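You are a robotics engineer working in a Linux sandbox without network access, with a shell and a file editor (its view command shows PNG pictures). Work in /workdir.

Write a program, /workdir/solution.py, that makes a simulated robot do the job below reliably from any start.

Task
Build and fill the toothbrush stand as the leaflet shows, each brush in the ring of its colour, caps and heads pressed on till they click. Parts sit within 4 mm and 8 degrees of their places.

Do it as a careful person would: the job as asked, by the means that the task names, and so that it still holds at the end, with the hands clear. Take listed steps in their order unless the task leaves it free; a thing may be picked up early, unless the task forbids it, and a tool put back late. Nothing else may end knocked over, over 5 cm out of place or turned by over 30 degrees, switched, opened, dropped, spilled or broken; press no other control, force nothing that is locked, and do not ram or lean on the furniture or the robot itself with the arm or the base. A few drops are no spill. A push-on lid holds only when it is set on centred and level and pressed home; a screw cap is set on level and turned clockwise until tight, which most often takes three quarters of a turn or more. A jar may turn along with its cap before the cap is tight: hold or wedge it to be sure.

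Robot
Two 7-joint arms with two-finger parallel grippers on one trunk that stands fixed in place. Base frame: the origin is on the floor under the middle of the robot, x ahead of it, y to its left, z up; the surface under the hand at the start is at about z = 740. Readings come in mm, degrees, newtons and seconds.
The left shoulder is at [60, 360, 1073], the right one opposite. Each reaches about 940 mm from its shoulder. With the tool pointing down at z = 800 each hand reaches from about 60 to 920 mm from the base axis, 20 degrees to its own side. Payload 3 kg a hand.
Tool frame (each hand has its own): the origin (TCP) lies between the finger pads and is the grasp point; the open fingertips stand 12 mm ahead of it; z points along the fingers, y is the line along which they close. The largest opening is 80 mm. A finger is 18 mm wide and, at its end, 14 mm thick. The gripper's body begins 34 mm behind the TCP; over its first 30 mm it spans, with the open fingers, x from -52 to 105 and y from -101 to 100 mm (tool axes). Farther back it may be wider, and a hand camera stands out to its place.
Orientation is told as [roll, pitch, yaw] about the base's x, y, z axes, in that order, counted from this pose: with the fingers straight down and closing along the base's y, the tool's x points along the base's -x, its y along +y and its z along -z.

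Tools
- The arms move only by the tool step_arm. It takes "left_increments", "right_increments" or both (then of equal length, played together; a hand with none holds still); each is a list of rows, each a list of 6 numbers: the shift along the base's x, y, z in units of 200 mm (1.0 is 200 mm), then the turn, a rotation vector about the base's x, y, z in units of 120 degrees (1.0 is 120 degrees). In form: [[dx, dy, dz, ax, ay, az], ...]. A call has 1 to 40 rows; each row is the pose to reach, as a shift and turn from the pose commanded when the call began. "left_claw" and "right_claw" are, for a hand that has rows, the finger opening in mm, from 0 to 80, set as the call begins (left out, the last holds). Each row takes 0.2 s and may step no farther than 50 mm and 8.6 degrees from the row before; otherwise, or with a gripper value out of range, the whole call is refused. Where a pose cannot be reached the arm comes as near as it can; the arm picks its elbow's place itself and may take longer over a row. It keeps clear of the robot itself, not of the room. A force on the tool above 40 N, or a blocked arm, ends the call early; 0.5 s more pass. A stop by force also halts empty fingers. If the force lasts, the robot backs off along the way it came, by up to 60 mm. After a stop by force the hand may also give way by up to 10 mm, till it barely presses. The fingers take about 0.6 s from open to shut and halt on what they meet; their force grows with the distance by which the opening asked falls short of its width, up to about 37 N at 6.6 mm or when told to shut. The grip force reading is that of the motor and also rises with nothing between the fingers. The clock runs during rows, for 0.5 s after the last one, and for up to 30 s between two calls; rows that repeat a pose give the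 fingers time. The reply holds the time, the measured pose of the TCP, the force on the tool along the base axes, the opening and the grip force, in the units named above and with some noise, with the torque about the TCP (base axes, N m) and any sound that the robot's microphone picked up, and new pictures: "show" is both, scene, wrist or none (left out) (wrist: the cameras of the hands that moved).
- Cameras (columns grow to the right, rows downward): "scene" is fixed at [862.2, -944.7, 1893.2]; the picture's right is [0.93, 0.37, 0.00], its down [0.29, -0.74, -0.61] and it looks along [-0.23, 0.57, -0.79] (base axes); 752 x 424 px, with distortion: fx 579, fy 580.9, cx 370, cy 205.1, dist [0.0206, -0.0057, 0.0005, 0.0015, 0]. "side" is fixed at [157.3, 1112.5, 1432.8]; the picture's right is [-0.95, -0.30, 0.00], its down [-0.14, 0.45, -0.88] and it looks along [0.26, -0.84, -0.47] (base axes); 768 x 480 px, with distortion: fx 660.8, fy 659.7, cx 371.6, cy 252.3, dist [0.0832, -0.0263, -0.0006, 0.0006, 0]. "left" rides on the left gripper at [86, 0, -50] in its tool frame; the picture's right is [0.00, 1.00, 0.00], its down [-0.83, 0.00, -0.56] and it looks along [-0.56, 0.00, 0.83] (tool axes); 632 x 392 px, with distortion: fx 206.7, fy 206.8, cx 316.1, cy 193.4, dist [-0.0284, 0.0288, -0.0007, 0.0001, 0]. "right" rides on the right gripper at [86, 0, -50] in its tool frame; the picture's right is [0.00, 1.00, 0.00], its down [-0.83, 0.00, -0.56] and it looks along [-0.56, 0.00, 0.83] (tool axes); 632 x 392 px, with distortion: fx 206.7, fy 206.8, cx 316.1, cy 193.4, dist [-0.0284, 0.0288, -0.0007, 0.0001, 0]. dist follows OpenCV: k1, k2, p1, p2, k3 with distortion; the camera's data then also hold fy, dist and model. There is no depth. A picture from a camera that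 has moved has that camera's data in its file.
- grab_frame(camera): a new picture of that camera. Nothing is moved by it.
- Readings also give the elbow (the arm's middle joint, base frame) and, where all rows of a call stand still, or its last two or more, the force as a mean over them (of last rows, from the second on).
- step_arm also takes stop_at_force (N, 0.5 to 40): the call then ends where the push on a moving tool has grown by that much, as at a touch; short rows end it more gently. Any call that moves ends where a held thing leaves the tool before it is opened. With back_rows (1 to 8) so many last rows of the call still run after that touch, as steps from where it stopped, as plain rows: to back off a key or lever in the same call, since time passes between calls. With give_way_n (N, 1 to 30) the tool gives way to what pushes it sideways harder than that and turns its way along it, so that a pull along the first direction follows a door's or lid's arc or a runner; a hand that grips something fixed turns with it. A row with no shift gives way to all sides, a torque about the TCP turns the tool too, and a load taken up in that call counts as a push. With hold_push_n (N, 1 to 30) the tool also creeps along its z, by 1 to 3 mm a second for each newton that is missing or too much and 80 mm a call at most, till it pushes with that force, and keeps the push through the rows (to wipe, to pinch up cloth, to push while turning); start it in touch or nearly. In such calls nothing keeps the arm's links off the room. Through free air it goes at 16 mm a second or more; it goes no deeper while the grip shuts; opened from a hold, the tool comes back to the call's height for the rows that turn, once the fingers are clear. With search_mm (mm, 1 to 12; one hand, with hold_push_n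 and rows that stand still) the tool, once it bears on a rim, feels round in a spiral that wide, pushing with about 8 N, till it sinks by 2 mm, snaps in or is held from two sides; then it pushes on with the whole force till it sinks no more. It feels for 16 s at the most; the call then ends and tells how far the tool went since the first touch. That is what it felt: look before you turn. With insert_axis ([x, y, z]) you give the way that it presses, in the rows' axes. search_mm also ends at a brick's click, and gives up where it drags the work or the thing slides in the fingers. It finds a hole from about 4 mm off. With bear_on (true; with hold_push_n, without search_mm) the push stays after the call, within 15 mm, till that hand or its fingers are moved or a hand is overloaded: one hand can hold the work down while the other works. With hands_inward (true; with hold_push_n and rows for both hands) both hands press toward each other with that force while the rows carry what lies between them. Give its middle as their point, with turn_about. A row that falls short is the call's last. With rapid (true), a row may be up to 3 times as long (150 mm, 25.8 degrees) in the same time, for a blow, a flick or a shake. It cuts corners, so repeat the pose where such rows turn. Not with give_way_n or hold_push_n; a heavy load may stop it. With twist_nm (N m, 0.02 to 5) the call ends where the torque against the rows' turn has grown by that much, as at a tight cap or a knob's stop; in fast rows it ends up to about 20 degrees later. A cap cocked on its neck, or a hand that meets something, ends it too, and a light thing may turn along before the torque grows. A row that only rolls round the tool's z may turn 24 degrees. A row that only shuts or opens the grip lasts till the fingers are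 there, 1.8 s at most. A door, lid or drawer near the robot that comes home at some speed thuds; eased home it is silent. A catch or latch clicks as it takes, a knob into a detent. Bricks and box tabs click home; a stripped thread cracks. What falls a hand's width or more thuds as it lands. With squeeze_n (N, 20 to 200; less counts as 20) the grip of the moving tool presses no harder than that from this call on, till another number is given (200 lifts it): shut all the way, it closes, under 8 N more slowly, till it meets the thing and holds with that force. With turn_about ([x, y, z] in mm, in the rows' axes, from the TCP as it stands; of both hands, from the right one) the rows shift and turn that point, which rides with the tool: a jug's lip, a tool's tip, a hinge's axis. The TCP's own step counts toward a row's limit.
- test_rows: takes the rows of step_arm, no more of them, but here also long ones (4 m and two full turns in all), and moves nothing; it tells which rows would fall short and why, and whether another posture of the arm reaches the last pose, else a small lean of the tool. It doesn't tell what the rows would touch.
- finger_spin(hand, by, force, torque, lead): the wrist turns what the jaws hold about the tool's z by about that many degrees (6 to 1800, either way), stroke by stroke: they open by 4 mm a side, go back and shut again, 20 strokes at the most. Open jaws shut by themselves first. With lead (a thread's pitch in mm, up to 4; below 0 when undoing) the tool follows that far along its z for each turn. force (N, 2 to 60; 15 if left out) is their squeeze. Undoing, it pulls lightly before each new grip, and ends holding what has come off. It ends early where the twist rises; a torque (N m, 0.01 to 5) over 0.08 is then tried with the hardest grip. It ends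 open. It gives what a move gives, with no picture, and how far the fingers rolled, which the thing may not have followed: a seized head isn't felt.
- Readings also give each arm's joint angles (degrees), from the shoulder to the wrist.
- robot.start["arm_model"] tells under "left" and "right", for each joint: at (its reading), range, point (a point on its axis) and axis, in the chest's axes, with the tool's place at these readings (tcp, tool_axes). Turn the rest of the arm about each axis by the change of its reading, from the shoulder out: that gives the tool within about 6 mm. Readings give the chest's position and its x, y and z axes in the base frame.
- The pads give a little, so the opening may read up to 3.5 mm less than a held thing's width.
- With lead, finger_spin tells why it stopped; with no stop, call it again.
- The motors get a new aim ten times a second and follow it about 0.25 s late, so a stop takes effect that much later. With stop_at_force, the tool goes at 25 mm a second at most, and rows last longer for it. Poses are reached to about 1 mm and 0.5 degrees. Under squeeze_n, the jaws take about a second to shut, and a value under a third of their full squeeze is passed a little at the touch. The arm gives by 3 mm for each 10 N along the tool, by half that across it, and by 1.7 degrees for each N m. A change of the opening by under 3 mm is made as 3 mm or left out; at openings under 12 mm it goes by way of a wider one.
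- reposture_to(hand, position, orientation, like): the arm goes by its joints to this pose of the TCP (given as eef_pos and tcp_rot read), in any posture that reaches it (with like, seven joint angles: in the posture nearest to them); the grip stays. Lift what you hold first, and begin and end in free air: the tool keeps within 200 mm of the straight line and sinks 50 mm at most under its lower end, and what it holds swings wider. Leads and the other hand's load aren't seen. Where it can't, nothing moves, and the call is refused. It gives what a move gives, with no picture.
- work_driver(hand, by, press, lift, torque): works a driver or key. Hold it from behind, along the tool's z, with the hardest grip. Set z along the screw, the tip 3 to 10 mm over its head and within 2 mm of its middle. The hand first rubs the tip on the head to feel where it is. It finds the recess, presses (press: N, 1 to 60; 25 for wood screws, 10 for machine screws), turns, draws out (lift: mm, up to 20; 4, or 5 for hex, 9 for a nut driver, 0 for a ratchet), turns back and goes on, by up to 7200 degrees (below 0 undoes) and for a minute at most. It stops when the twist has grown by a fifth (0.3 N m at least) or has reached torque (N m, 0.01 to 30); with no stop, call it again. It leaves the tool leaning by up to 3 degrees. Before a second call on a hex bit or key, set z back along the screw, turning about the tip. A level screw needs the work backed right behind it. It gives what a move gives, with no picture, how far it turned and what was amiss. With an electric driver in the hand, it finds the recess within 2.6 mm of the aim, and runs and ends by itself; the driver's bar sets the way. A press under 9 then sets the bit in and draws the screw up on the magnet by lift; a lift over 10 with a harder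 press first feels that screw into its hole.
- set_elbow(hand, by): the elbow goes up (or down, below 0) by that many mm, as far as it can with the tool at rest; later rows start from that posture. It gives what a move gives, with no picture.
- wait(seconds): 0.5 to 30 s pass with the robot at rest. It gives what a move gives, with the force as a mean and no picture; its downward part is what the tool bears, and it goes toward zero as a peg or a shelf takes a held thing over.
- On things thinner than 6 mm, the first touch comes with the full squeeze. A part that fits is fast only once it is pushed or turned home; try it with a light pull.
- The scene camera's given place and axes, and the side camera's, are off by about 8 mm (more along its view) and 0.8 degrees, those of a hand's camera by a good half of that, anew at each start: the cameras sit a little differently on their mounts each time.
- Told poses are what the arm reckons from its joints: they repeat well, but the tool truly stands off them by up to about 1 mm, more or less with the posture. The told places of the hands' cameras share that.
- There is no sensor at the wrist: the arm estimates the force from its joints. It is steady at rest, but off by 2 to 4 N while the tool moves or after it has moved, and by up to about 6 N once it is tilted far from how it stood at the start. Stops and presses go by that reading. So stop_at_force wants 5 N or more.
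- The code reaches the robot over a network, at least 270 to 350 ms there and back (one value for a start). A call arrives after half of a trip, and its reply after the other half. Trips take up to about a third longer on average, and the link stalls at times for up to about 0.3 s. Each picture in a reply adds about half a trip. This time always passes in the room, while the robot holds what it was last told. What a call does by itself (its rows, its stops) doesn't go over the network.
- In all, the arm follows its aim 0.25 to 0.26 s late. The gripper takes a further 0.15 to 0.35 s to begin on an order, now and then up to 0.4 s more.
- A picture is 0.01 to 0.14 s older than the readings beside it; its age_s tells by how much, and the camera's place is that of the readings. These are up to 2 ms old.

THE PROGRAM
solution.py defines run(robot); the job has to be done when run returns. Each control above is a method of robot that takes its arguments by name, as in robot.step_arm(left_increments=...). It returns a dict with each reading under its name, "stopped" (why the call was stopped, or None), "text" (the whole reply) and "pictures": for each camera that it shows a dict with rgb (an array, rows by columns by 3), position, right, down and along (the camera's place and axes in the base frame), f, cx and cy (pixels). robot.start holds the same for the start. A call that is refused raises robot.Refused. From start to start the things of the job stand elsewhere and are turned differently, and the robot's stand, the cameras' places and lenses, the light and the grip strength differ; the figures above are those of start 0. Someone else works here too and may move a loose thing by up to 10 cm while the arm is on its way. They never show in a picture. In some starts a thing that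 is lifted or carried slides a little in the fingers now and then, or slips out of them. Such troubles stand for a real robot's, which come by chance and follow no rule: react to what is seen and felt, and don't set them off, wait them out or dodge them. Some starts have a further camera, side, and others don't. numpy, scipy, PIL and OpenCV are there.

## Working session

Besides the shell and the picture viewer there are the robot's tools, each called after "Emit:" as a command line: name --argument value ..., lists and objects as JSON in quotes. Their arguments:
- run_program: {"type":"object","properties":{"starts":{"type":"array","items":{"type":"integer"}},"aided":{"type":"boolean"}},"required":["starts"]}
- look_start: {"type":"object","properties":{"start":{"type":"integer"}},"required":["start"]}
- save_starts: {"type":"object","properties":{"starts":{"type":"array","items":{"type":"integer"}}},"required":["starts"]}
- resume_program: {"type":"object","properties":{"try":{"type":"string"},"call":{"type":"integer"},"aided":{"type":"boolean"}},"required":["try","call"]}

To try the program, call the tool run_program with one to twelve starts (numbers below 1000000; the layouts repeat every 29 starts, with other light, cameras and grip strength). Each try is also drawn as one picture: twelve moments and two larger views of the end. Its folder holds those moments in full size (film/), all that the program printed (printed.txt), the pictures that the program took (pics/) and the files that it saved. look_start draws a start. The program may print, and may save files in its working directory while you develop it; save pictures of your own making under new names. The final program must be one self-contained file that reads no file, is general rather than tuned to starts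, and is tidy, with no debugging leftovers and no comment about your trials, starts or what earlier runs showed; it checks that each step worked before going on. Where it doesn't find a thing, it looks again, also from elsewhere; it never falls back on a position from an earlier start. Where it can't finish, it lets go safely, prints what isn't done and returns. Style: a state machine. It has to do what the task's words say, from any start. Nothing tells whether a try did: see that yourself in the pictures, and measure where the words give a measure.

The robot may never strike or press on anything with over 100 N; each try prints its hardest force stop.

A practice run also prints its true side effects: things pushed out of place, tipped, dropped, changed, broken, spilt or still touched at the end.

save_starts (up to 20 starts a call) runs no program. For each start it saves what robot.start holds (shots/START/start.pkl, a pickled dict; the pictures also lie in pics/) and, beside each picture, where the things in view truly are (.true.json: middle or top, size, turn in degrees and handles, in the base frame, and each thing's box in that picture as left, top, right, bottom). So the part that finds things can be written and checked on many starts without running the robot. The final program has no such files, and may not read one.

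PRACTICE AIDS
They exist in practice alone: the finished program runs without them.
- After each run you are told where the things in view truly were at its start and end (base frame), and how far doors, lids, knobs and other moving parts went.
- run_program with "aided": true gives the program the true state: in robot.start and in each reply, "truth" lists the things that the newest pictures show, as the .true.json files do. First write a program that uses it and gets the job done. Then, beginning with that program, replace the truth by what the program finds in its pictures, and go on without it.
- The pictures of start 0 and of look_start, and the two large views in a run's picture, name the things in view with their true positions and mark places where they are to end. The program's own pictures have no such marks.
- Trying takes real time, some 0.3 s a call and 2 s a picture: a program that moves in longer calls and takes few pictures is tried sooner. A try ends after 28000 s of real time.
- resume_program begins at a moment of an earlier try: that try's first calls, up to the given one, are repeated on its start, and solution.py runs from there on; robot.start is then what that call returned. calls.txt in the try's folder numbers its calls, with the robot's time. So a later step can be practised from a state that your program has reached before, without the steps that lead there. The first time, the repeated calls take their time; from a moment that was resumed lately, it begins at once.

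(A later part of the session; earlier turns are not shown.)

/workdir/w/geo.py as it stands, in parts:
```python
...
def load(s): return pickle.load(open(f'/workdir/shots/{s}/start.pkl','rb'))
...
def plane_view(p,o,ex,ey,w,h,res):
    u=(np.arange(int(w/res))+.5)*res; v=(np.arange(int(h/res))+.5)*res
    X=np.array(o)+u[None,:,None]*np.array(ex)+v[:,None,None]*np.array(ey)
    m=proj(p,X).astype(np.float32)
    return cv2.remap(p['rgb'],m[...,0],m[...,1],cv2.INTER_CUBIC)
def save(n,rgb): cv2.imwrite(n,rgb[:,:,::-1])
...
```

```bash
cd /workdir; cat w/ba0.py; cat w/ba1.py; cat w/mk.py; cat solution.py | tail -120
```

```text
from geo import *
np.set_printoptions(suppress=True,linewidth=200)
from scipy.spatial.transform import Rotation as Rot
from scipy.optimize import least_squares
import sys
R0=np.diag([-1.,1,-1])
def rpy(r,p,y): return Rot.from_euler('xyz',[r,p,y],degrees=True).as_matrix()@R0
D=pickle.load(open('../runs/005_start8/D.pkl','rb'))
def corr(p,d):
    q=dict(p); R=Rc(p); q['position']=np.array(p['position'])+d[:3]@R
    R2=Rot.from_rotvec(d[3:],degrees=True).as_matrix().T@R
    q['right'],q['down'],q['along']=R2; return q
def circ(cx,cy,z,r,n=32):
    a=np.arange(n)*2*np.pi/n; N=np.c_[np.cos(a),np.sin(a),0*a]
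    return np.array([cx,cy,z])+r*N,N
def rect(cx,cy,z,a,b,na,nb):
    P=[];N=[]
    for s in(-1,1):
        for t in np.linspace(-a,a,na+2)[1:-1]: P.append([cx+t,cy+s*b,z]);N.append([0,s,0])
        for t in np.linspace(-b,b,nb+2)[1:-1]: P.append([cx+s*a,cy+t,z]);N.append([s,0,0])
    return np.array(P,float),np.array(N,float)
names='zt hx1 hx2 hy hr sx sy sa sb dx dy dr tx tr bx by br bz a b'.split()
g0=np.array([760.5,26,78,40,13.5,122,40,6,23,-28,-36,16,28,12.5,96,-36,23,766.8,140,72.])
def model(g):
    G=dict(zip(names,g)); E=[]
    for x in(-G['hx2'],-G['hx1'],G['hx1'],G['hx2']): E.append(circ(x,G['hy'],G['zt'],G['hr'])+(0,))
    for x in(-G['sx'],G['sx']): E.append(rect(x,G['sy'],G['zt'],G['sa'],G['sb'],2,10)+(0,))
    E.append(circ(G['dx'],G['dy'],G['zt'],G['dr'])+(0,)); E.append(circ(G['tx'],G['dy'],G['zt'],G['tr'])+(0,))
    for x in(-G['bx'],G['bx']): E.append(circ(x,G['by'],G['bz'],G['br'])+(2,))
    E.append(rect(0,0,G['zt'],G['a'],G['b'],40,20)+(1,))
    E.append(rect(0,0,740,G['a'],G['b'],40,20)+(3,))
    return np.vstack([e[0] for e in E]),np.vstack([e[1] for e in E]),np.concatenate([[e[2]]*len(e[0]) for e in E])
def world(P,N,b):
    R=Rot.from_euler('z',b[2],degrees=True).as_matrix(); return P@R.T+[b[0],b[1],0],N@R.T
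def measure(p,P,N,kind,rng):
    o=np.array(p['position']); far=((P-o)*N).sum(1)>0
    ok=(kind==0)|((kind==1)&far)|((kind==2)&far)
    T=np.cross([0,0,1],N); u=proj(p,P); t=proj(p,P+T*.1)-u; n=np.c_[t[:,1],-t[:,0]]; n/=np.linalg.norm(n,axis=1,keepdims=True)
    n*=np.sign(((proj(p,P+N*.1)-u)*n).sum(1))[:,None]
    ok&=(u[:,0]>8)&(u[:,0]<624)&(u[:,1]>8)&(u[:,1]<384)&(((P-o)@np.array(p['along']))>20)
    s=np.arange(-rng-1,rng+1.01,.5)
    m=(u[:,None]+s[None,:,None]*n[:,None]).astype(np.float32)
    im=cv2.GaussianBlur(p['rgb'].astype(np.float32),(0,0),0.7)
    pr=cv2.remap(im,m[...,0],m[...,1],cv2.INTER_CUBIC)
    W=np.array([[.5,.35,.15],[-1,0,1],[1,0,-1],[-1,0,1]])[kind]
    v=(pr*W[:,None]).sum(2); g=v[:,2:]-v[:,:-2]; s=s[1:-1]
    k=np.argmax(g[:,1:-1],1)+1; i=np.arange(len(k)); a,b,c=g[i,k-1],g[i,k],g[i,k+1]
    ok&=(b>=a)&(b>=c)&(b>4)
    off=s[k]+.25*(a-c)/np.minimum(a-2*b+c,-1e-6)
    return ok,u+off[:,None]*n,n
if __name__=='__main__':
  for d in D[:3]+D[22:25]:
    R=rpy(*d['rot']); print(np.round(R.T@(d['pic']['position']-np.array(d['pos'])),2),np.round(R.T@d['pic']['along'],4),np.round(R.T@d['pic']['right'],4))
  V=[d for d in D if d['tag']=='base']
  x=np.r_[627,-29,-79,np.zeros(12),g0,np.zeros(3*len(V))]
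  def cam(x,j):
    d=V[j]; q=corr(d['pic'],x[3:9] if d['hand']=='right' else x[9:15]); q['position']=q['position']+x[35+3*j:38+3*j]; return q
  for it,rng in enumerate([8,8,6,4,3,2,2]):
    P,N,kind=model(x[15:35]); P,N=world(P,N,x)
    M=[measure(cam(x,j),P,N,kind,rng) for j in range(len(V))]
    def res(x):
        P,N,kind=model(x[15:35]); P,N=world(P,N,x)
        r=np.concatenate([((proj(cam(x,j),P[ok])-u[ok])*n[ok]).sum(1) for j,(ok,u,n) in enumerate(M)])
        return np.r_[r,(x[32]-766.8)*100,(x[15:35]-g0)*(10 if it<3 else .01),x[35:]*(10 if it<4 else .6)]
    s=least_squares(res,x,loss='soft_l1',f_scale=.3,max_nfev=12); x=s.x
    print(it,len(s.fun),np.median(abs(s.fun)),np.round(x[:15],2))
  print(dict(zip(names,np.round(x[15:35],2).tolist()))); print(np.round(x[35:].reshape(-1,3),2))
  pickle.dump(x,open('x8.pkl','wb'))
from ba0 import *
def calib(V,b0):
    g=np.array([758,26,78,40,13.5,122,40,5.9,22.8,-28,-36,16,28,12.45,96,-36,23,764.3,140.2,72.2])
    P0,N0,kind=model(g); m=kind<2; P0,N0,kind=P0[m],N0[m],kind[m]
    x=np.r_[b0,np.zeros(6),np.zeros(3*len(V))]
    def cam(x,j):
        q=corr(V[j]['pic'],x[3:9]); q['position']=q['position']+x[9+3*j:12+3*j]; return q
    for it,rng in enumerate([8,8,6,4,3,2,2]):
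        P,N=world(P0,N0,x); M=[measure(cam(x,j),P,N,kind,rng) for j in range(len(V))]
        def res(x):
            P,N=world(P0,N0,x)
            r=np.concatenate([((proj(cam(x,j),P[ok])-u[ok])*n[ok]).sum(1) for j,(ok,u,n) in enumerate(M)])
            return np.r_[r,x[9:]*(10 if it<4 else 1)]
        s=least_squares(res,x,loss='soft_l1',f_scale=.3,max_nfev=12); x=s.x
    print(np.median(abs(s.fun)),np.round(x[:9],2),np.round(x[9:],1)); return x
if __name__=='__main__':
    C={}
    for run in('005','007'):
      DD=pickle.load(open(f'../runs/{run}_start8/D.pkl','rb'))
      for h in('left','right'): C[h]=calib([d for d in DD if d['tag']=='base' and d['hand']==h],[627,-29,-79])[3:9]
    pickle.dump(C,open('c8.pkl','wb'))
from geo import *
import sys
def mont(D,tags,out,crop=(60,392,166,466),f=1.6,cols=4):
    ims=[]
    for t in tags:
        n=0
        if ':' in t: t,n=t.split(':'); n=int(n)
        d=[d for d in D if d['tag']==t][n]
        im=cv2.resize(d['pic']['rgb'][crop[0]:crop[1],crop[2]:crop[3]],None,fx=f,fy=f,interpolation=cv2.INTER_CUBIC)
        im=np.clip(im*1.25,0,255).astype(np.uint8); cv2.putText(im,t+str(n),(4,16),0,.55,(255,255,0),1); ims.append(im)
    while len(ims)%cols: ims.append(ims[0]*0)
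    save(out,np.vstack([np.hstack(ims[i:i+cols]) for i in range(0,len(ims),cols)]))
if __name__=='__main__':
    D=pickle.load(open(sys.argv[1],'rb')); mont(D,sys.argv[3:],sys.argv[2])
import numpy as np, cv2, pickle, time
from scipy.spatial.transform import Rotation as Rot
R0=np.diag([-1.,1,-1])
def rpy(r,p,y): return Rot.from_euler('xyz',[r,p,y],degrees=True).as_matrix()@R0
def Rz(a): return Rot.from_euler('z',a,degrees=True).as_matrix()
CAMP=np.array([86.,0,-50]); 
class X:
    def __init__(s,robot):
        s.r=robot; s.last=robot.start; s.n=0; s.D=[]
        s.cmd={h:s.meas(h) for h in('left','right')}
    def meas(s,h): return np.array(s.last[h+'_eef_pos'],float), rpy(*s.last[h+'_tcp_rot'])
    def go(s,h,p=None,R=None,claw=None,step=45,show='none',hold=0,tag=None,full=False,**kw):
        p0,Ra=s.cmd[h]; p=p0 if p is None else np.array(p,float); R=Ra if R is None else R
        rv=Rot.from_matrix(R@Ra.T).as_rotvec(degrees=True); d=p-p0
        n=int(max(1,np.ceil(np.linalg.norm(d)/step),np.ceil(np.linalg.norm(rv)/8.4)))
        rows=[list(np.r_[d*k/n/200,rv*k/n/120]) for k in range(1,n+1)]
        rows+=[rows[-1]]*hold
        a={h+'_increments':[[float(v) for v in r] for r in rows]}
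        if claw is not None: a[h+'_claw']=claw
        if tag and show=='none': show='wrist'
        s.last=r=s.r.step_arm(show=show,**a,**kw)
        s.cmd[h]=(p,R)
        m=s.meas(h); e=Rot.from_matrix(m[1]@R.T).as_rotvec(degrees=True)
        print(tag or 'go',h[0],np.round(p,1),'err',np.round(m[0]-p,2),np.round(e,2),'F',r[h+'_wrist_force'],'w',r[h+'_width'],r[h+'_grasp_force'],'t',r['t'],kw or '')
        ex={k:v for k,v in r.items() if not k.startswith(('left_','right_','chest')) and k not in('t','text','truth','pictures') and v is not None and 'joints allow' not in k and k!='stops so far' and not k.startswith('stopped in')}
        if ex: print('    ',ex)
        if full: print(r['text'])
        if r['stopped'] or np.linalg.norm(m[0]-p)>2.5 or np.linalg.norm(e)>1.2 or 'hold_push_n' in kw: s.cmd[h]=(m[0],R if np.linalg.norm(e)<1 else m[1])
        if tag: s.keep(tag,h,r['pictures'][h])
        return r
    def keep(s,tag,h,pic):
        r=s.last
        s.D.append(dict(tag=tag,hand=h,pic=pic,pos=r[h+'_eef_pos'],rot=r[h+'_tcp_rot'],q=r[h+'_joint angles'],w=r[h+'_width'],all={k:v for k,v in r.items() if k not in('pictures','text')}))
    def snap(s,c,tag):
        r=s.r.grab_frame(camera=c); s.keep(tag,c,r['pictures'][c]); return r
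    def dump(s): pickle.dump(s.D,open('D.pkl','wb'))
    def view(x,h,c,dist,yaw,pitch,tag,roll=0):
        R=Rz(yaw)@rpy(roll,pitch,0)
        al=R@np.array([-0.56,0,0.828])
        return x.go(h,np.array(c,float)-al*dist-R@CAMP,R,hold=1,tag=tag)
def run(robot):
    x=X(robot)
    try: job(x,robot)
    finally: x.dump()
G={'side board':(794,35),'rinsing cup':(802,70),'pin cap':(755,40),'toothpaste dispenser':(828,50),'sand timer':(802,45),'handle':(844,40),'brush shelf':(768,70)}
def job(x,robot):
    r=robot.test_rows(left_increments=[[0,0,-0.5,0,0,0],[3,0,-0.5,0,0,0],[0,0,0,0,0,1.4]]); print('TEST',r)
    # survey pictures
    for h,s in(('left',1),('right',-1)):
        for p,yaw,pitch in(([480,s*130,1060],0,15),([520,s*420,1060],0,15),([640,s*330,1080],0,10)):
            x.go(h,p,Rz(yaw)@rpy(0,pitch,0),hold=1,tag='survey'); x.D[-1]['truth']=x.last['truth']
        x.go(h,[400,s*520,1050],rpy(0,0,0))
    T=robot.start['truth']; print('T0',[(t['name'],t['centre']) for t in T])
    def now(t,r):
        c=[q for q in r['truth'] if q['name']==t['name']]
        return min(c,key=lambda q:np.linalg.norm(np.array(q['centre'][:2])-t['centre'][:2])) if c else None
    for t in sorted(T,key=lambda t:-t['centre'][1]):
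        k='handle' if 'handle' in t['name'] else t['name']
        if k not in G: continue
        z,w=G[k]; c=np.array(t['centre']); h='left' if c[1]>0 else 'right'; s=1 if h=='left' else -1
        if np.hypot(c[0]-60,c[1]-360*s)>770 or c[0]>760: continue
        if h=='right' and x.cmd['left'][0][1]<500: x.go('left',[400,520,1050],rpy(0,0,0))
        yaw=t['yaw']+90 if k in('side board','handle') else (t['yaw'] if k=='brush shelf' else 0)
        if abs(yaw)>150: continue
        R=rpy(0,0,yaw)
        r=x.go(h,[c[0],c[1],980],R,claw=w,tag='pre'); q=now(t,r)
        if q is None: continue
        if np.linalg.norm(np.array(q['centre'])-c)>3:
            print('EVENT moved before',t['name'],c,q); c=np.array(q['centre']); t=q
            if k in('side board','handle','brush shelf'): continue
            x.go(h,[c[0],c[1],980])
        x.go(h,[c[0],c[1],z+50]); r=x.go(h,[c[0],c[1],z],stop_at_force=10,tag='at'); q=now(t,r)
        if r['stopped'] or q is None or np.linalg.norm(np.array(q['centre'])-c)>3:
            print('EVENT at',t['name'],c,q,r['stopped']); x.go(h,[c[0],c[1],980]); continue
        x.go(h,claw=0,hold=4)
        lost=False
        for p in([c[0],c[1],1000],[c[0]*.5+250,s*60,1000],[c[0],c[1],1000],[c[0],c[1],z+25]):
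            r=x.go(h,p,hold=1)
            if r['stopped'] or r[h+'_width']<3: lost=True; break
        if lost:
            print('EVENT lost',t['name'],r['text']); robot.wait(seconds=2); r=x.snap('scene','lost'); x.snap(h,'lost'); print('   ->',[q for q in r['truth'] if q['name']==t['name']])
            p=x.cmd[h][0]; x.go(h,[p[0],p[1],1000],claw=80); continue
        r=x.snap(h,'back'); q=now(t,r); d=np.array(q['centre'])-c-[0,0,25]
        if np.linalg.norm(d)>2.4 or q['tilt']>1: print('EVENT slid',t['name'],d,q)
        x.go(h,[c[0],c[1],z-2],step=4,stop_at_force=6); x.go(h,claw=w,hold=3); x.go(h,[c[0],c[1],980])
```

View /workdir/start0/pics/000_scene.png

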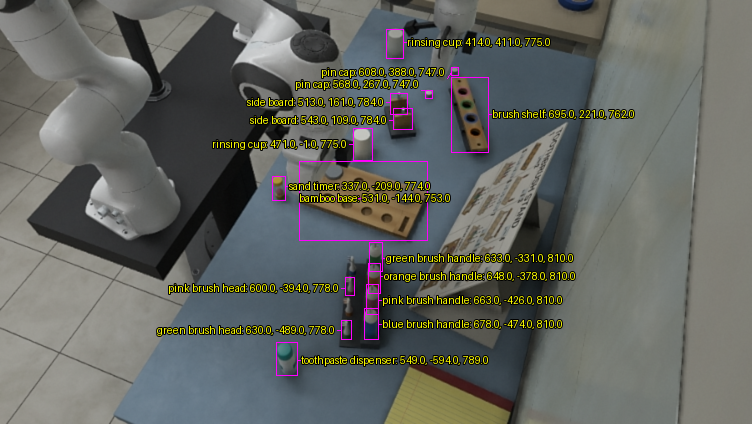

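```bash
cd /workdir/w; cat > sv.py <<'E'
from geo import *
import sys
s=sys.argv[1]
D=pickle.load(open(f'../runs/008_start{s}/D.pkl','rb'))
V=[d['pic']['rgb'] for d in D if d['tag']=='survey']
save('a.png',np.vstack([np.hstack(V[:3]),np.hstack(V[3:6])]))
E
python3 sv.py 100; cat lay.py; python3 lay.py 2>&1 | head -70
```

```text
import json,glob,numpy as np
def truth(s):
    T={}
    for f in glob.glob(f'/workdir/shots/{s}/pics/*.true.json'):
        for t in json.load(open(f))['things']:
            T[(t['name'],tuple(t['centre']))]=t
    return list(T.values())
if __name__=='__main__':
  for s in range(29):
    T=truth(s)
    T.sort(key=lambda t:t['name'])
    def sh(n): return ''.join(w[0] for w in n.split())
    print(s,' '.join(f"{sh(t['name'])}({t['centre'][0]:.0f},{t['centre'][1]:.0f}{(',%d'%t['yaw']) if t['name'] in('bamboo base','side board','brush shelf','pink brush handle') else ''})" for t in T if 'head' not in t['name'] and (not 'handle' in t['name'] or 'pink' in t['name'] or 'green' in t['name'])))
  S=set()
  for s in range(29):
    for t in truth(s): S.add((t['name'],tuple(t['size']),tuple(t['foot_top_z'])))
  for x in sorted(S): print(x)
0 bb(531,-144,178) bs(695,221,-62) gbh(633,-331) pc(608,388) pc(568,267) pbh(663,-426,-72) rc(414,411) rc(471,-1) st(337,-209) sb(513,161,-60) sb(543,109,-60) td(549,-594)
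1 bb(608,-175,180) bs(690,252,-94) gbh(724,-388) pc(618,-4) pc(721,48) pbh(678,-477,-117) rc(510,321) rc(394,5) st(545,-428) sb(582,115,-82) sb(591,56,-82) td(456,-512)
2 bb(446,-136,-103) bs(666,204,-89) gbh(575,-346) pc(682,-86) pc(403,333) pbh(584,-446,-85) rc(791,118) rc(531,352) st(405,-389) sb(542,229,-94) sb(538,169,-94) td(469,-537)
3 bb(495,81,-170) bs(742,352,-87) gbh(654,-239) pc(600,267) pc(447,423) pbh(658,-339,-88) rc(559,350) rc(565,469) st(614,-123) sb(426,285,-72) sb(444,228,-72) td(506,-53)
4 bb(556,-119,-176) bs(628,178,-88) gbh(622,-272) pc(387,137) pc(407,273) pbh(605,-371,-100) rc(491,61) rc(524,373) st(682,-404) sb(527,211,-114) sb(502,156,-114) td(366,-152)
5 bb(649,54,45) bs(689,385,-98) gbh(732,-197) pc(762,295) pc(593,438) pbh(731,-297,-91) rc(442,-12) rc(476,447) st(559,-322) sb(495,327,-106) sb(479,269,-106) td(591,-265)
6 bb(615,-74,-161) bs(713,359,-89) gbh(728,-280) pc(640,126) pc(520,498) pbh(721,-380,-94) rc(467,263) rc(597,340) st(426,-103) sb(552,237,-74) sb(569,179,-74) td(588,-330)
7 bb(808,-97,-84) bs(870,286,-93) gbh(776,-328) pc(704,81) pc(668,388) pbh(769,-428,-94) rc(582,25) rc(550,195) st(650,3) sb(667,252,-95) sb(662,192,-95) td(538,-205)
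8 bb(627,-29,-79) bs(738,311,-88) gbh(686,-262) pc(500,238) pc(449,247) pbh(685,-362,-91) rc(620,341) rc(504,389) st(719,-559) sb(639,238,-90) sb(639,178,-90) td(472,-92)
9 bb(521,-140,-33) bs(610,185,-93) gbh(625,-326) pc(794,87) pc(385,37) pbh(646,-424,-78) rc(437,260) rc(442,368) st(561,-549) sb(454,171,-121) sb(423,119,-121) td(395,-329)
10 bb(548,-186,-131) bs(662,148,-86) gbh(657,-387) pc(416,325) pc(558,299) pbh(655,-487,-91) rc(395,107) rc(384,198) st(434,-444) sb(505,153,-64) sb(531,99,-64) td(740,-645)
11 bb(481,-24,28) bs(603,281,-104) gbh(560,-196) pc(372,164) pc(411,288) pbh(570,-295,-84) rc(483,371) rc(340,260) st(638,-258) sb(469,221,-106) sb(452,163,-106) td(625,-483)
12 bb(514,63,-90) bs(616,381,-106) gbh(616,-176) pc(441,406) pc(312,101) pbh(624,-275,-85) rc(387,556) rc(356,244) st(380,-2) sb(485,347,-78) sb(498,288,-78) td(401,-112)
13 bb(675,-23,178) bs(780,292,-96) gbh(728,-170) pc(472,135) pc(606,135) pbh(736,-270,-86) rc(634,508) rc(604,409) st(543,-172) sb(606,294,-114) sb(581,239,-114) td(462,-16)
14 bb(509,-2,-95) bs(603,304,-81) gbh(649,-254) pc(399,110) pc(503,389) pbh(646,-354,-92) rc(353,-109) rc(359,184) st(388,-254) sb(448,316,-91) sb(447,256,-91) td(361,-436)
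15 bb(698,-125,-85) bs(739,266,-88) gbh(814,-359) pc(522,252) pc(568,205) pbh(801,-458,-97) rc(449,129) rc(486,38) st(619,-392) sb(650,185,-90) sb(650,125,-90) td(490,-131)
16 bb(487,18,-4) bs(680,361,-99) gbh(709,-221) pc(391,141) pc(766,165) pbh(725,-320,-80) rc(697,71) rc(440,277) st(581,-120) sb(553,267,-93) sb(550,208,-93) td(466,-271)
17 bb(652,15,-74) bs(803,401,-78) gbh(787,-221) pc(455,285) pc(567,392) pbh(782,-321,-93) rc(558,268) rc(494,420) st(506,-281) sb(649,361,-87) sb(652,302,-87) td(533,-341)
18 bb(574,8,171) bs(715,342,-87) gbh(667,-179) pc(500,599) pc(496,496) pbh(665,-279,-91) rc(491,186) rc(453,329) st(531,-123) sb(589,400,-118) sb(561,347,-118) td(471,-212)
19 bb(709,-100,-110) bs(741,210,-85) gbh(720,-377) pc(508,205) pc(608,351) pbh(725,-477,-88) rc(517,120) rc(589,265) st(577,-325) sb(617,165,-84) sb(623,106,-84) td(514,-48)
20 bb(724,8,80) bs(768,352,-84) gbh(828,-273) pc(486,277) pc(496,144) pbh(800,-370,-106) rc(569,-76) rc(512,84) st(703,-173) sb(581,301,-77) sb(594,242,-77) td(601,-215)
21 bb(638,72,-95) bs(721,396,-90) gbh(672,-148) pc(775,166) pc(460,333) pbh(659,-247,-98) rc(577,528) rc(465,146) st(511,-171) sb(567,385,-90) sb(567,325,-90) td(494,43)
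22 bb(418,-14,-90) bs(579,404,-63) gbh(581,-158) pc(535,168) pc(257,379) pbh(614,-252,-71) rc(342,182) rc(280,311) st(562,-38) sb(428,384,-85) sb(434,324,-85) td(357,-280)
23 bb(551,21,-70) bs(776,345,-76) gbh(734,-233) pc(715,60) pc(492,230) pbh(732,-333,-91) rc(541,328) rc(436,367) st(423,-190) sb(655,301,-110) sb(635,245,-110) td(611,-376)
24 bb(630,-47,2) bs(768,284,-90) gbh(699,-203) pc(925,289) pc(739,79) pbh(679,-301,-102) rc(505,251) rc(645,334) st(775,-278) sb(595,187,-87) sb(598,127,-87) td(772,-171)
25 bb(612,-35,168) bs(711,324,-95) gbh(753,-182) pc(796,397) pc(443,444) pbh(770,-281,-80) rc(518,552) rc(486,127) st(525,-206) sb(566,374,-96) sb(559,314,-96) td(496,-366)
26 bb(517,24,-94) bs(787,395,-89) gbh(701,-218) pc(572,503) pc(631,459) pbh(707,-318,-87) rc(767,124) rc(465,234) st(778,-262) sb(624,365,-111) sb(602,309,-111) td(726,-28)
27 bb(598,-36,-67) bs(826,252,-94) gbh(729,-340) pc(591,354) pc(634,403) pbh(700,-435,-107) rc(790,32) rc(564,438) st(564,-245) sb(693,259,-120) sb(663,207,-120) td(497,-320)
28 bb(683,-32,-83) bs(782,319,-100) gbh(835,-274) pc(824,149) pc(516,176) pbh(813,-371,-103) rc(493,94) rc(575,223) st(690,-328) sb(665,267,-80) sb(675,208,-80) td(596,-362)
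('bamboo base', (280.0, 144.0, 27.0), (740.0, 767.0))
('blue brush handle', (26.0, 26.0, 128.0), (746.0, 874.0))
('brush shelf', (272.0, 44.0, 10.0), (757.0, 767.0))
('green brush handle', (26.0, 26.0, 128.0), (746.0, 874.0))
('green brush head', (15.0, 18.0, 64.0), (746.0, 809.0))
('orange brush handle', (26.0, 26.0, 128.0), (746.0, 874.0))
('pin cap', (20.0, 20.0, 14.0), (740.0, 754.0))
('pink brush handle', (26.0, 26.0, 128.0), (746.0, 874.0))
('pink brush head', (15.0, 18.0, 64.0), (746.0, 809.0))
('rinsing cup', (54.0, 54.0, 70.0), (740.0, 810.0))
('sand timer', (24.0, 24.0, 68.0), (740.0, 808.0))
('side board', (10.0, 44.0, 78.0), (745.0, 823.0))
('toothpaste dispenser', (31.0, 31.0, 98.0), (740.0, 838.0))
```

View /workdir/w/a.png

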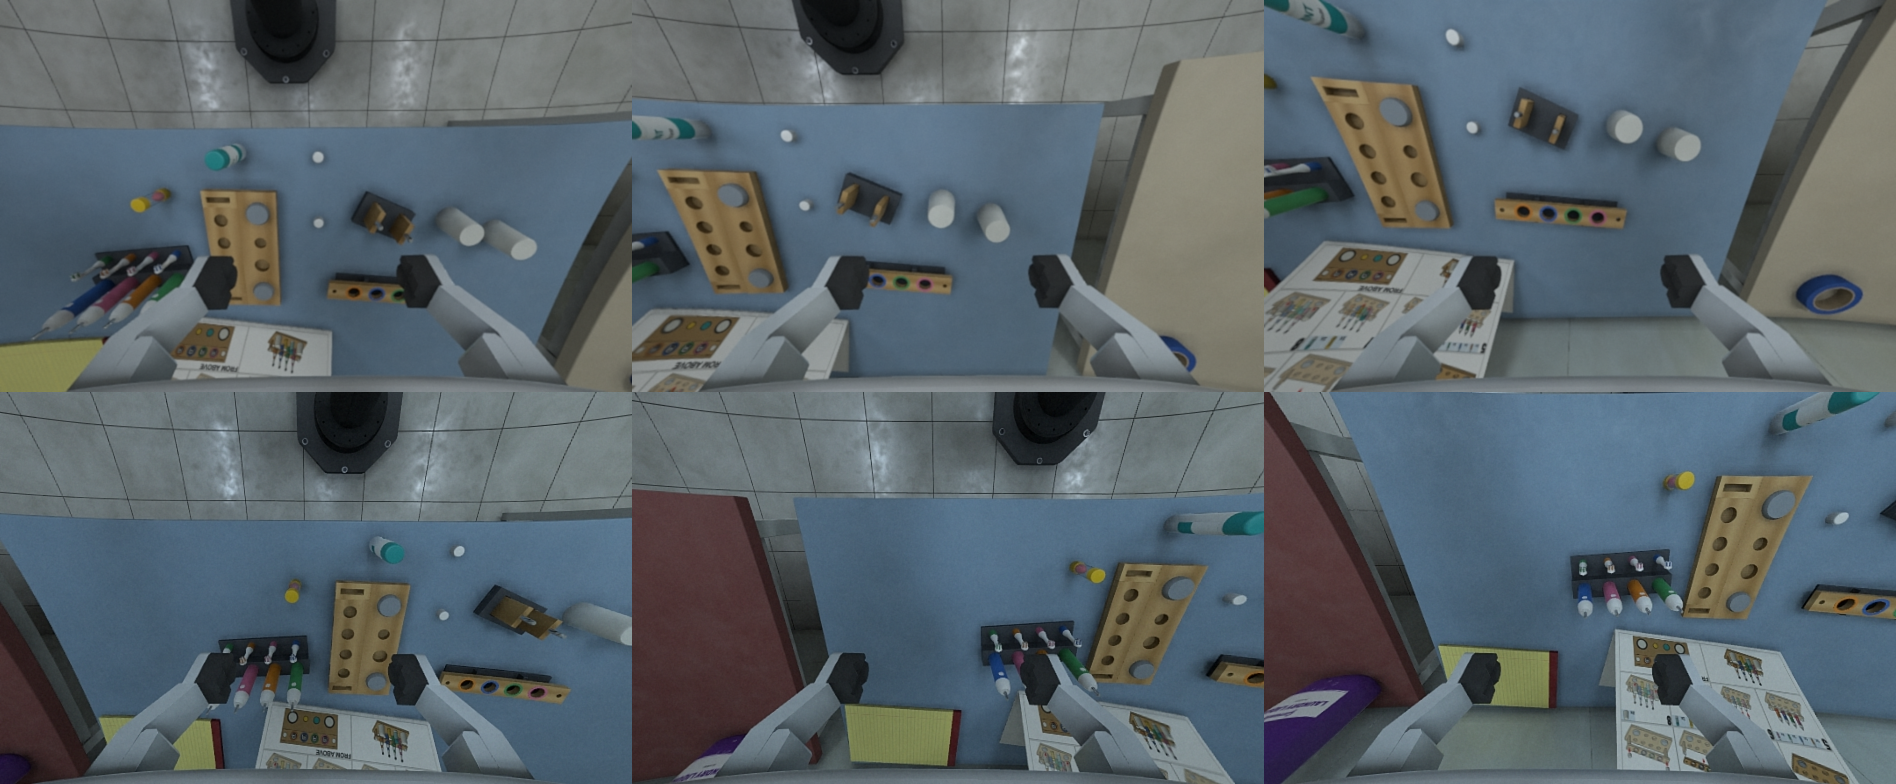

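```bash
cd /workdir/w; cat > pv.py <<'E'
from geo import *
import sys
ims=[]
for s in (100,101,102,103,104,105):
    D=pickle.load(open(f'../runs/008_start{s}/D.pkl','rb'))
    V=[d['pic'] for d in D if d['tag']=='survey']
    a=[plane_view(p,(1200,900,740),(0,-1,0),(-1,0,0),1800,1100,3).astype(float) for p in (V[2],V[5],V[0],V[3])]
    im=np.median(a,0); 
    im[:300,:300]=a[0][:300,:300]; im[:300,300:]=a[1][:300,300:]
    im=np.clip(im*1.3,0,255).astype(np.uint8)
    for x in range(200,1200,200): cv2.putText(im,str(x),(0,int((1200-x)/3)),0,.4,(255,255,0),1); cv2.line(im,(0,int((1200-x)/3)),(30,int((1200-x)/3)),(255,255,0))
    ims.append(im)
save('a.png',np.vstack([np.hstack(ims[:3]),np.hstack(ims[3:])]))
st=load(0); print(st['arm_model']['left']); print([k for k in st])
E
python3 pv.py
```

```text
{'at': [18.8, 18.02, 4.65, 104.49, -1.7, 57.66, 24.07], 'range': [[-164.0, 164.0], [-99.0, 99.0], [-164.0, 164.0], [6.0, 174.0], [-164.0, 164.0], [-33.0, 179.0], [-209.0, 119.0]], 'point': [[60.0, 360.0, 0.0], [60.0, 360.0, 0.0], [152.5, 328.5, 300.5], [224.4, 297.0, 275.1], [561.5, 148.6, 138.7], [561.5, 148.6, 138.7], [641.6, 112.7, 31.5]], 'axis': [[0.0, 0.0, -1.0], [0.3222, 0.9467, 0.0], [-0.2928, 0.0997, -0.951], [0.3942, 0.9187, -0.0251], [-0.7701, 0.3451, 0.5365], [0.4089, 0.9126, -0.0001], [0.0017, -0.0006, 1.0]], 'slides': [False, False, False, False, False, False, False], 'tcp': [641.5, 112.8, -68.5], 'tool_axes': [[-1.0, 0.0012, 0.0017], [0.0012, 1.0, 0.0006], [-0.0017, 0.0006, -1.0]]}
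['stopped', 'text', 't', 'left_eef_pos', 'left_tcp_rot', 'left_wrist_force', 'left_moment', 'left_width', 'left_grasp_force', 'left_joint angles', 'left_elbow', 'right_eef_pos', 'right_tcp_rot', 'right_wrist_force', 'right_moment', 'right_width', 'right_grasp_force', 'right_joint angles', 'right_elbow', 'chest position', 'chest axes', 'pictures', 'arm_model']
```

View /workdir/w/a.png

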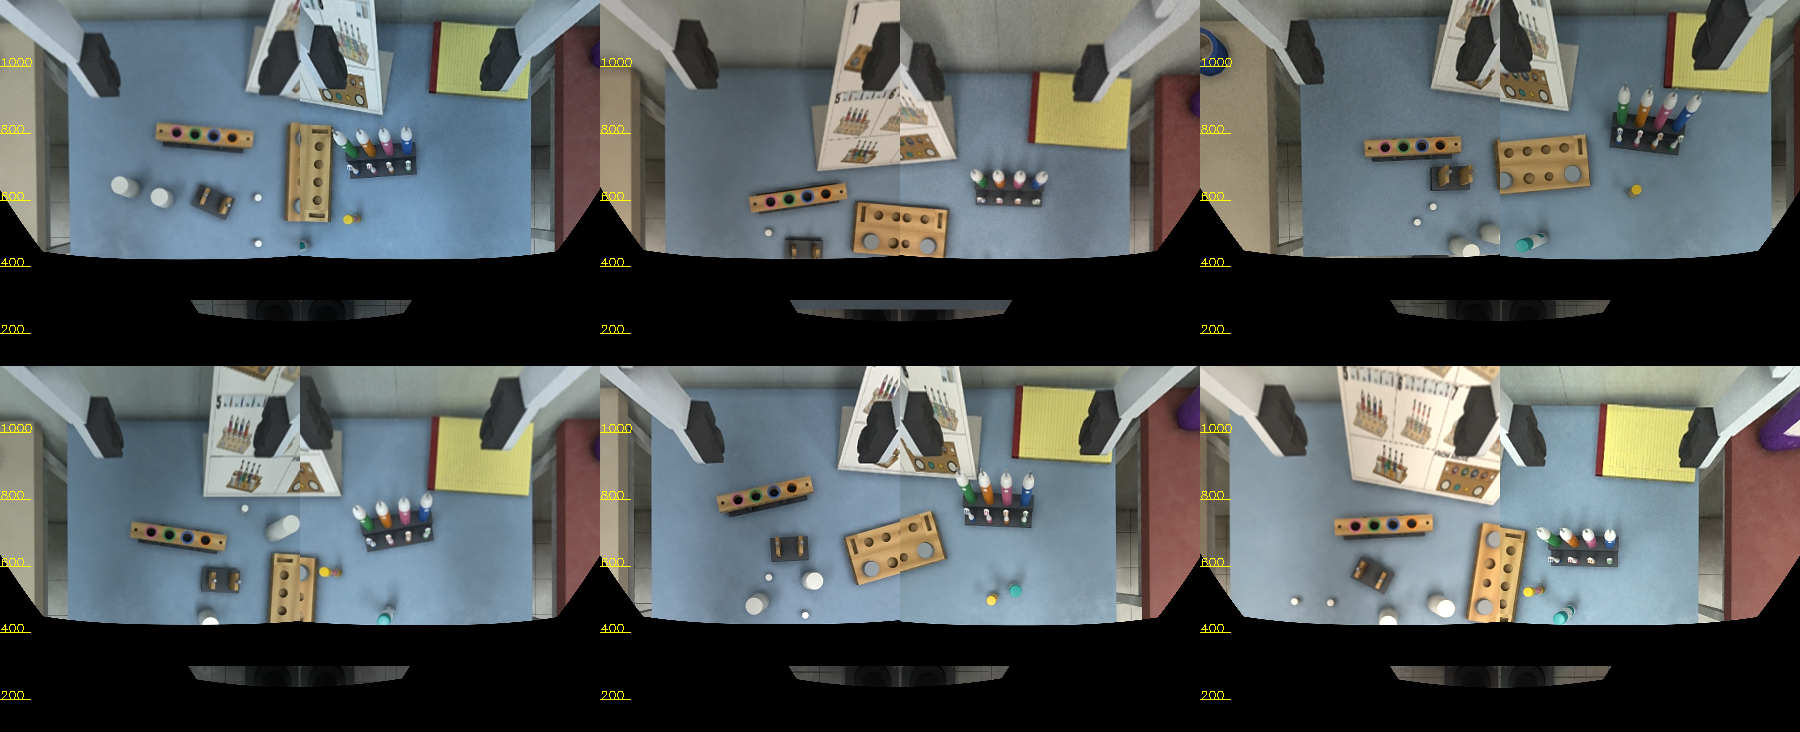

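```bash
mkdir -p /workdir/w/p && cd /workdir/w/p && cat > 10_model.py <<'E'
"""Builds the toothbrush stand and fills it, guided by the two hand cameras.

Every part has a model made of convex solids. The same models serve to find the parts
in the pictures, to fit their poses to the pictures' edges and to keep the hands clear.
Lengths are in mm, angles in degrees, forces in N.
"""
import functools
import itertools

import cv2
import numpy as np
from scipy.spatial.transform import Rotation

TABLE = 740.0
UP = np.array([0.0, 0.0, 1.0])


# ----------------------------------------------------------------------------- geometry

def turn(axis, angle):
    return Rotation.from_euler(axis, angle, degrees=True).as_matrix()


def from_vector(vector):
    return Rotation.from_rotvec(vector, degrees=True).as_matrix()


def to_vector(matrix):
    return Rotation.from_matrix(matrix).as_rotvec(degrees=True)


def wrap(angle, period=360.0):
    return (angle + period / 2) % period - period / 2


def length(vector):
    return np.linalg.norm(vector, axis=-1)


def unit(vector):
    return vector / np.maximum(length(vector), 1e-9)[..., None]


def grid(*axes):
    return np.stack(np.meshgrid(*axes, indexing='ij'), -1).reshape(-1, len(axes))


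def spaced(low, high, step):
    """The middles of equal steps of at most that length from low to high."""
    count = max(1, int(np.ceil((high - low) / step)))
    return low + (np.arange(count) + 0.5) * (high - low) / count


class Pose:
    def __init__(self, p=(0, 0, 0), R=np.eye(3)):
        self.p, self.R = np.array(p, float), np.array(R, float)

    def __mul__(self, other):
        return Pose(self.apply(other.p), self.R @ other.R)

    def inverse(self):
        return Pose(-self.R.T @ self.p, self.R.T)

    def apply(self, points):
        return np.asarray(points, float) @ self.R.T + self.p

    def local(self, points):
        return (np.asarray(points, float) - self.p) @ self.R

    def shifted(self, shift):
        return Pose(self.p + shift, self.R)

    def raised(self, height):
        return self.shifted(UP * height)

    @property
    def yaw(self):
        return np.degrees(np.arctan2(self.R[1, 0] - self.R[0, 1], self.R[0, 0] + self.R[1, 1]))

    @property
    def lean(self):
        return np.degrees(np.arccos(np.clip(self.R[2, 2], -1, 1)))


def upright(x, y, z, yaw=0.0):
    return Pose((x, y, z), turn('z', yaw))


# ------------------------------------------------------------------------------- models

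PAINTS = {
    'table': (85, 110, 138), 'wood': (160, 122, 70), 'hole': (95, 72, 42), 'white': (170, 174, 174),
    'grey': (118, 122, 128), 'dark': (42, 45, 50), 'steel': (110, 112, 115), 'yellow': (180, 155, 30),
    'teal': (40, 140, 135), 'pink': (150, 65, 105), 'green': (35, 105, 48), 'blue': (28, 62, 135),
    'orange': (155, 82, 20), 'glass': (120, 115, 135)}
PAINT = {name: index for index, name in enumerate(PAINTS)}
RGB = np.array(list(PAINTS.values()), float)
COLOURS = ('pink', 'green', 'blue', 'orange')


class Solid:
    """A convex piece along its own z: a cone frustum with end radii a and b, or a box
    with half sides a and b."""

    def __init__(self, is_round, z0, z1, a, b, paint, pose):
        self.is_round, self.z0, self.z1, self.a, self.b = is_round, z0, z1, a, b
        self.paint, self.pose, self.flat = PAINT[paint], pose, z1 - z0 < 0.2
        if is_round:
            angle = np.arange(24) * np.pi / 12
            slope = (a - b) / (z1 - z0)
            sides = np.c_[np.cos(angle), np.sin(angle), np.full(24, slope)]
            limits = np.full(24, a * np.cos(np.pi / 24) + slope * z0)
        else:
            sides, limits = np.array([[1, 0, 0], [-1, 0, 0], [0, 1, 0], [0, -1, 0]]), [a, a, b, b]
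        normals = np.vstack([UP, -UP, sides])
        self.normals = unit(normals) @ pose.R.T
        self.limits = np.r_[z1, -z0, limits] / length(normals) + self.normals @ pose.p
        self.centre = pose.apply((0, 0, (z0 + z1) / 2))
        self.radius = np.hypot(max(a, b) if is_round else np.hypot(a, b), (z1 - z0) / 2)

    def entry(self, eye, rays):
        """How far each ray runs to the solid (infinite if it misses), and the face it meets."""
        rate = rays @ self.normals.T
        reach = (self.limits - self.normals @ eye) / np.where(np.abs(rate) < 1e-9, 1e-9, rate)
        inward = np.where(rate <= -1e-9, reach, -np.inf)
        near, far = inward.max(1), np.where(rate > -1e-9, reach, np.inf).min(1)
        return np.where((near < far) & (near > 0), near, np.inf), self.normals[inward.argmax(1)]

    def distance(self, points):
        x, y, z = self.pose.local(points).T
        height = np.maximum(z - self.z1, self.z0 - z)
        if self.is_round:
            gaps = np.c_[np.hypot(x, y) - np.interp(z, [self.z0, self.z1], [self.a, self.b]), height]
        else:
            gaps = np.c_[np.abs(x) - self.a, np.abs(y) - self.b, height]
        return length(np.maximum(gaps, 0)) + np.minimum(gaps.max(1), 0)

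    @functools.cached_property
    def creases(self):
        """Points on the solid's sharp edges, with the edges' directions."""
        step = np.clip(self.radius / 6, 1.5, 6)
        ends = [(self.z1, self.b)] + ([] if self.flat else [(self.z0, self.a)])
        rows = []
        for z, radius in ends:
            if self.is_round:
                for angle in spaced(0, 2 * np.pi, min(step, 2.5) / radius):
                    c, s = np.cos(angle), np.sin(angle)
                    rows.append((radius * c, radius * s, z, -s, c, 0))
                continue
            for side in (-1, 1):
                rows += [(x, side * self.b, z, 1, 0, 0) for x in spaced(1 - self.a, self.a - 1, step)]
                rows += [(side * self.a, y, z, 0, 1, 0) for y in spaced(1 - self.b, self.b - 1, step)]
        if not self.is_round and self.z1 - self.z0 > 5:
            rows += [(*at, 0, 0, 1) for at in grid([-self.a, self.a], [-self.b, self.b],
                                                   spaced(self.z0 + 1, self.z1 - 1, step))]
        rows = np.array(rows, float)
        return self.pose.apply(rows[:, :3]), rows[:, 3:] @ self.pose.R.T

    def outline(self, eye):
        """The creases and, of a round solid, the two lines of its silhouette as seen from eye."""
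        points, ways = ([part] for part in self.creases)
        x, y, z = self.pose.local(eye)
        slope = (self.b - self.a) / (self.z1 - self.z0)
        ratio = (self.a + slope * (z - self.z0)) / max(np.hypot(x, y), 1e-6)
        if self.is_round and not self.flat and abs(ratio) < 0.95:
            heights = spaced(self.z0, self.z1, 2.0)
            for side in (-1, 1):
                angle = np.arctan2(y, x) + side * np.arccos(ratio)
                out = np.array([np.cos(angle), np.sin(angle), 0])
                radii = self.a + slope * (heights - self.z0)
                points.append(self.pose.apply(radii[:, None] * out + heights[:, None] * UP))
                ways.append(np.tile(self.pose.R @ unit(out * slope + UP), (len(heights), 1)))
        return np.vstack(points), np.vstack(ways)

    def moved(self, pose):
        return Solid(self.is_round, self.z0, self.z1, self.a, self.b, list(PAINTS)[self.paint],
                     pose * self.pose)


def rod(z0, z1, r0, r1, paint, x=0.0, y=0.0, R=np.eye(3), z=0.0):
    return Solid(True, z0, z1, r0, r1, paint, Pose((x, y, z), R))


def box(z0, z1, half_x, half_y, paint, x=0.0, y=0.0, R=np.eye(3), z=0.0):
    return Solid(False, z0, z1, half_x, half_y, paint, Pose((x, y, z), R))


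def disc(z, radius, paint, x=0.0, y=0.0):
    return rod(z, z + 0.05, radius, radius, paint, x, y)


RINGS = dict(zip(COLOURS, (-78.0, -26.0, 26.0, 78.0)))
TO_FRONT = turn('x', 90)


def model(kind, colour='white'):
    """The solids of a thing, in its own frame: the origin under its middle, its front towards -y."""
    if kind == 'base':
        return ([box(0, 18, 140, 72, 'wood'), disc(18, 16, 'hole', -28, -36), disc(18, 12.45, 'hole', 28, -36)]
                + [disc(18, 13.5, 'hole', x, 40) for x in RINGS.values()]
                + [box(18, 18.05, 5.9, 22.8, 'hole', x, 40) for x in (-122, 122)]
                + [rod(18, 25, 23, 23, 'grey', x, -36) for x in (-96, 96)])
    if kind == 'shelf':
        return ([box(0, 10, 136, 22, 'wood')] + [disc(10, 4.6, 'hole', x) for x in (-122, 122)]
                + [disc(10, 19, ring, x) for ring, x in RINGS.items()]
                + [disc(10.05, 13.7, 'hole', x) for x in RINGS.values()])
    if kind == 'handle':
        return [rod(0, 12, 12.9, 12.9, 'white'), rod(12, 92, 12.9, 12.9, colour),
                rod(92, 102, 12.7, 11.5, 'white'), rod(102, 112, 11.5, 8, 'white'),
                rod(112, 128, 2.1, 2.1, 'steel'), rod(11, 13.5, 5, 5, 'white', z=81, R=TO_FRONT)]
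    if kind == 'head':
        return [rod(0, 16, 7.5, 7.5, colour), rod(16, 30, 7.3, 3.8, 'white'), rod(30, 54, 3.7, 3, 'white'),
                rod(-3, 3, 6.5, 6.5, 'white', z=57.5, R=TO_FRONT),
                rod(3, 11, 5.5, 5.5, 'white', z=57.5, R=TO_FRONT)]
    return {
        'board': lambda: [box(0, 58, 5, 22, 'wood'), rod(58, 78, 4, 4, 'steel')],
        'cap': lambda: [rod(0, 14, 10, 10, 'white')],
        'cup': lambda: [rod(0, 70, 27, 22, 'white')],
        'timer': lambda: [rod(0, 13, 12, 12, 'yellow'), rod(13, 55, 11, 11, 'glass'),
                          rod(55, 68, 12, 12, 'yellow')],
        'dispenser': lambda: [rod(0, 12, 15.4, 15.4, 'white'), rod(12, 30, 15.4, 15.4, 'teal'),
                              rod(30, 75, 15.4, 15.4, 'white'), rod(75, 98, 15.2, 14, 'teal')],
        'holder': lambda: [box(0, 17, 52, 35, 'dark')],
        'rack': lambda: [box(0, 17, 103, 48, 'dark')],
        'rest': lambda: [box(0, 17, 100, 20, 'dark')],
        'leaflet': lambda: [box(0, 330, 200, 1, 'white', R=turn('x', -30))],
    }[kind]()


class Thing:
    def __init__(self, kind, pose, colour='white', solids=None):
        self.kind, self.colour, self.pose = kind, colour, pose
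        self.solids = solids or model(kind, colour)
        self.middle = np.mean([solid.centre for solid in self.solids], 0)
        self.radius = max(length(solid.centre - self.middle) + solid.radius for solid in self.solids)

    def __str__(self):
        return self.kind if self.colour == 'white' else f'{self.colour} {self.kind}'

    @property
    def centre(self):
        return self.pose.apply(self.middle)


def within(eye, rays, centre, radius):
    """Which of the rays (unit vectors) pass through that ball."""
    offset = centre - eye
    return rays @ offset > np.sqrt(max(offset @ offset - radius ** 2, 0)) if length(offset) > radius \
        else np.ones(len(rays), bool)


def cast(things, eye, rays):
    """What each ray meets first: its distance, paint, surface normal and the thing's index."""
    depth = np.where(rays[:, 2] < -1e-3, (TABLE - 0.01 - eye[2]) / np.minimum(rays[:, 2], -1e-3), 1e5)
    paint, owner = np.full(len(rays), PAINT['table']), np.full(len(rays), -1)
    normal = np.tile(UP, (len(rays), 1))
    for index, thing in enumerate(things):
        near = np.flatnonzero(within(eye, rays, thing.centre, thing.radius))
        origin, ways = thing.pose.local(eye), rays[near] @ thing.pose.R
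        for solid in thing.solids if len(near) else ():
            some = within(origin, ways, solid.centre, solid.radius)
            if some.any():
                reach, face = solid.entry(origin, ways[some])
                first = reach < depth[near[some]]
                hit = near[some][first]
                depth[hit], paint[hit], owner[hit] = reach[first], solid.paint, index
                normal[hit] = face[first] @ thing.pose.R.T
    return depth, paint, normal, owner
E
cd /workdir/w; cat > fg.py <<'E'
from ba0 import *
C=pickle.load(open('c8.pkl','rb'))
D=pickle.load(open('../runs/007_start8/D.pkl','rb'))
print([(d['tag'],d['hand'][0],d['w']) for d in D])
V=[d for d in D if d['tag']=='fing' and d['hand']=='left']
ims=[cv2.resize(d['pic']['rgb'][180:],None,fx=1.5,fy=1.5,interpolation=cv2.INTER_CUBIC) for d in V]
while len(ims)%2: ims.append(ims[0]*0)
save('a.png',np.vstack([np.hstack(ims[i:i+2]) for i in range(0,len(ims),2)]))
E
python3 fg.py
```

```text
[('base', 'r', 80.0), ('base', 'r', 80.0), ('base', 'r', 80.0), ('base', 'r', 80.0), ('base', 'r', 80.0), ('base', 'r', 80.0), ('fing', 'r', 80.0), ('fing', 'r', 60.0), ('fing', 'r', 40.0), ('fing', 'r', 20.0), ('fing', 'r', 0.0), ('held', 'r', 25.0), ('held', 'r', 0.0), ('held', 'r', 10.2), ('low', 'r', 79.5), ('low', 'r', 79.5), ('low', 'r', 79.5), ('hand', 'l', 80.0), ('hand', 'l', 80.0), ('hand', 'l', 80.0), ('base', 'l', 80.0), ('base', 'l', 80.0), ('base', 'l', 80.0), ('base', 'l', 80.0), ('base', 'l', 80.0), ('base', 'l', 80.0), ('fing', 'l', 80.0), ('fing', 'l', 60.0), ('fing', 'l', 40.0), ('fing', 'l', 20.0), ('fing', 'l', 0.0)]
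```

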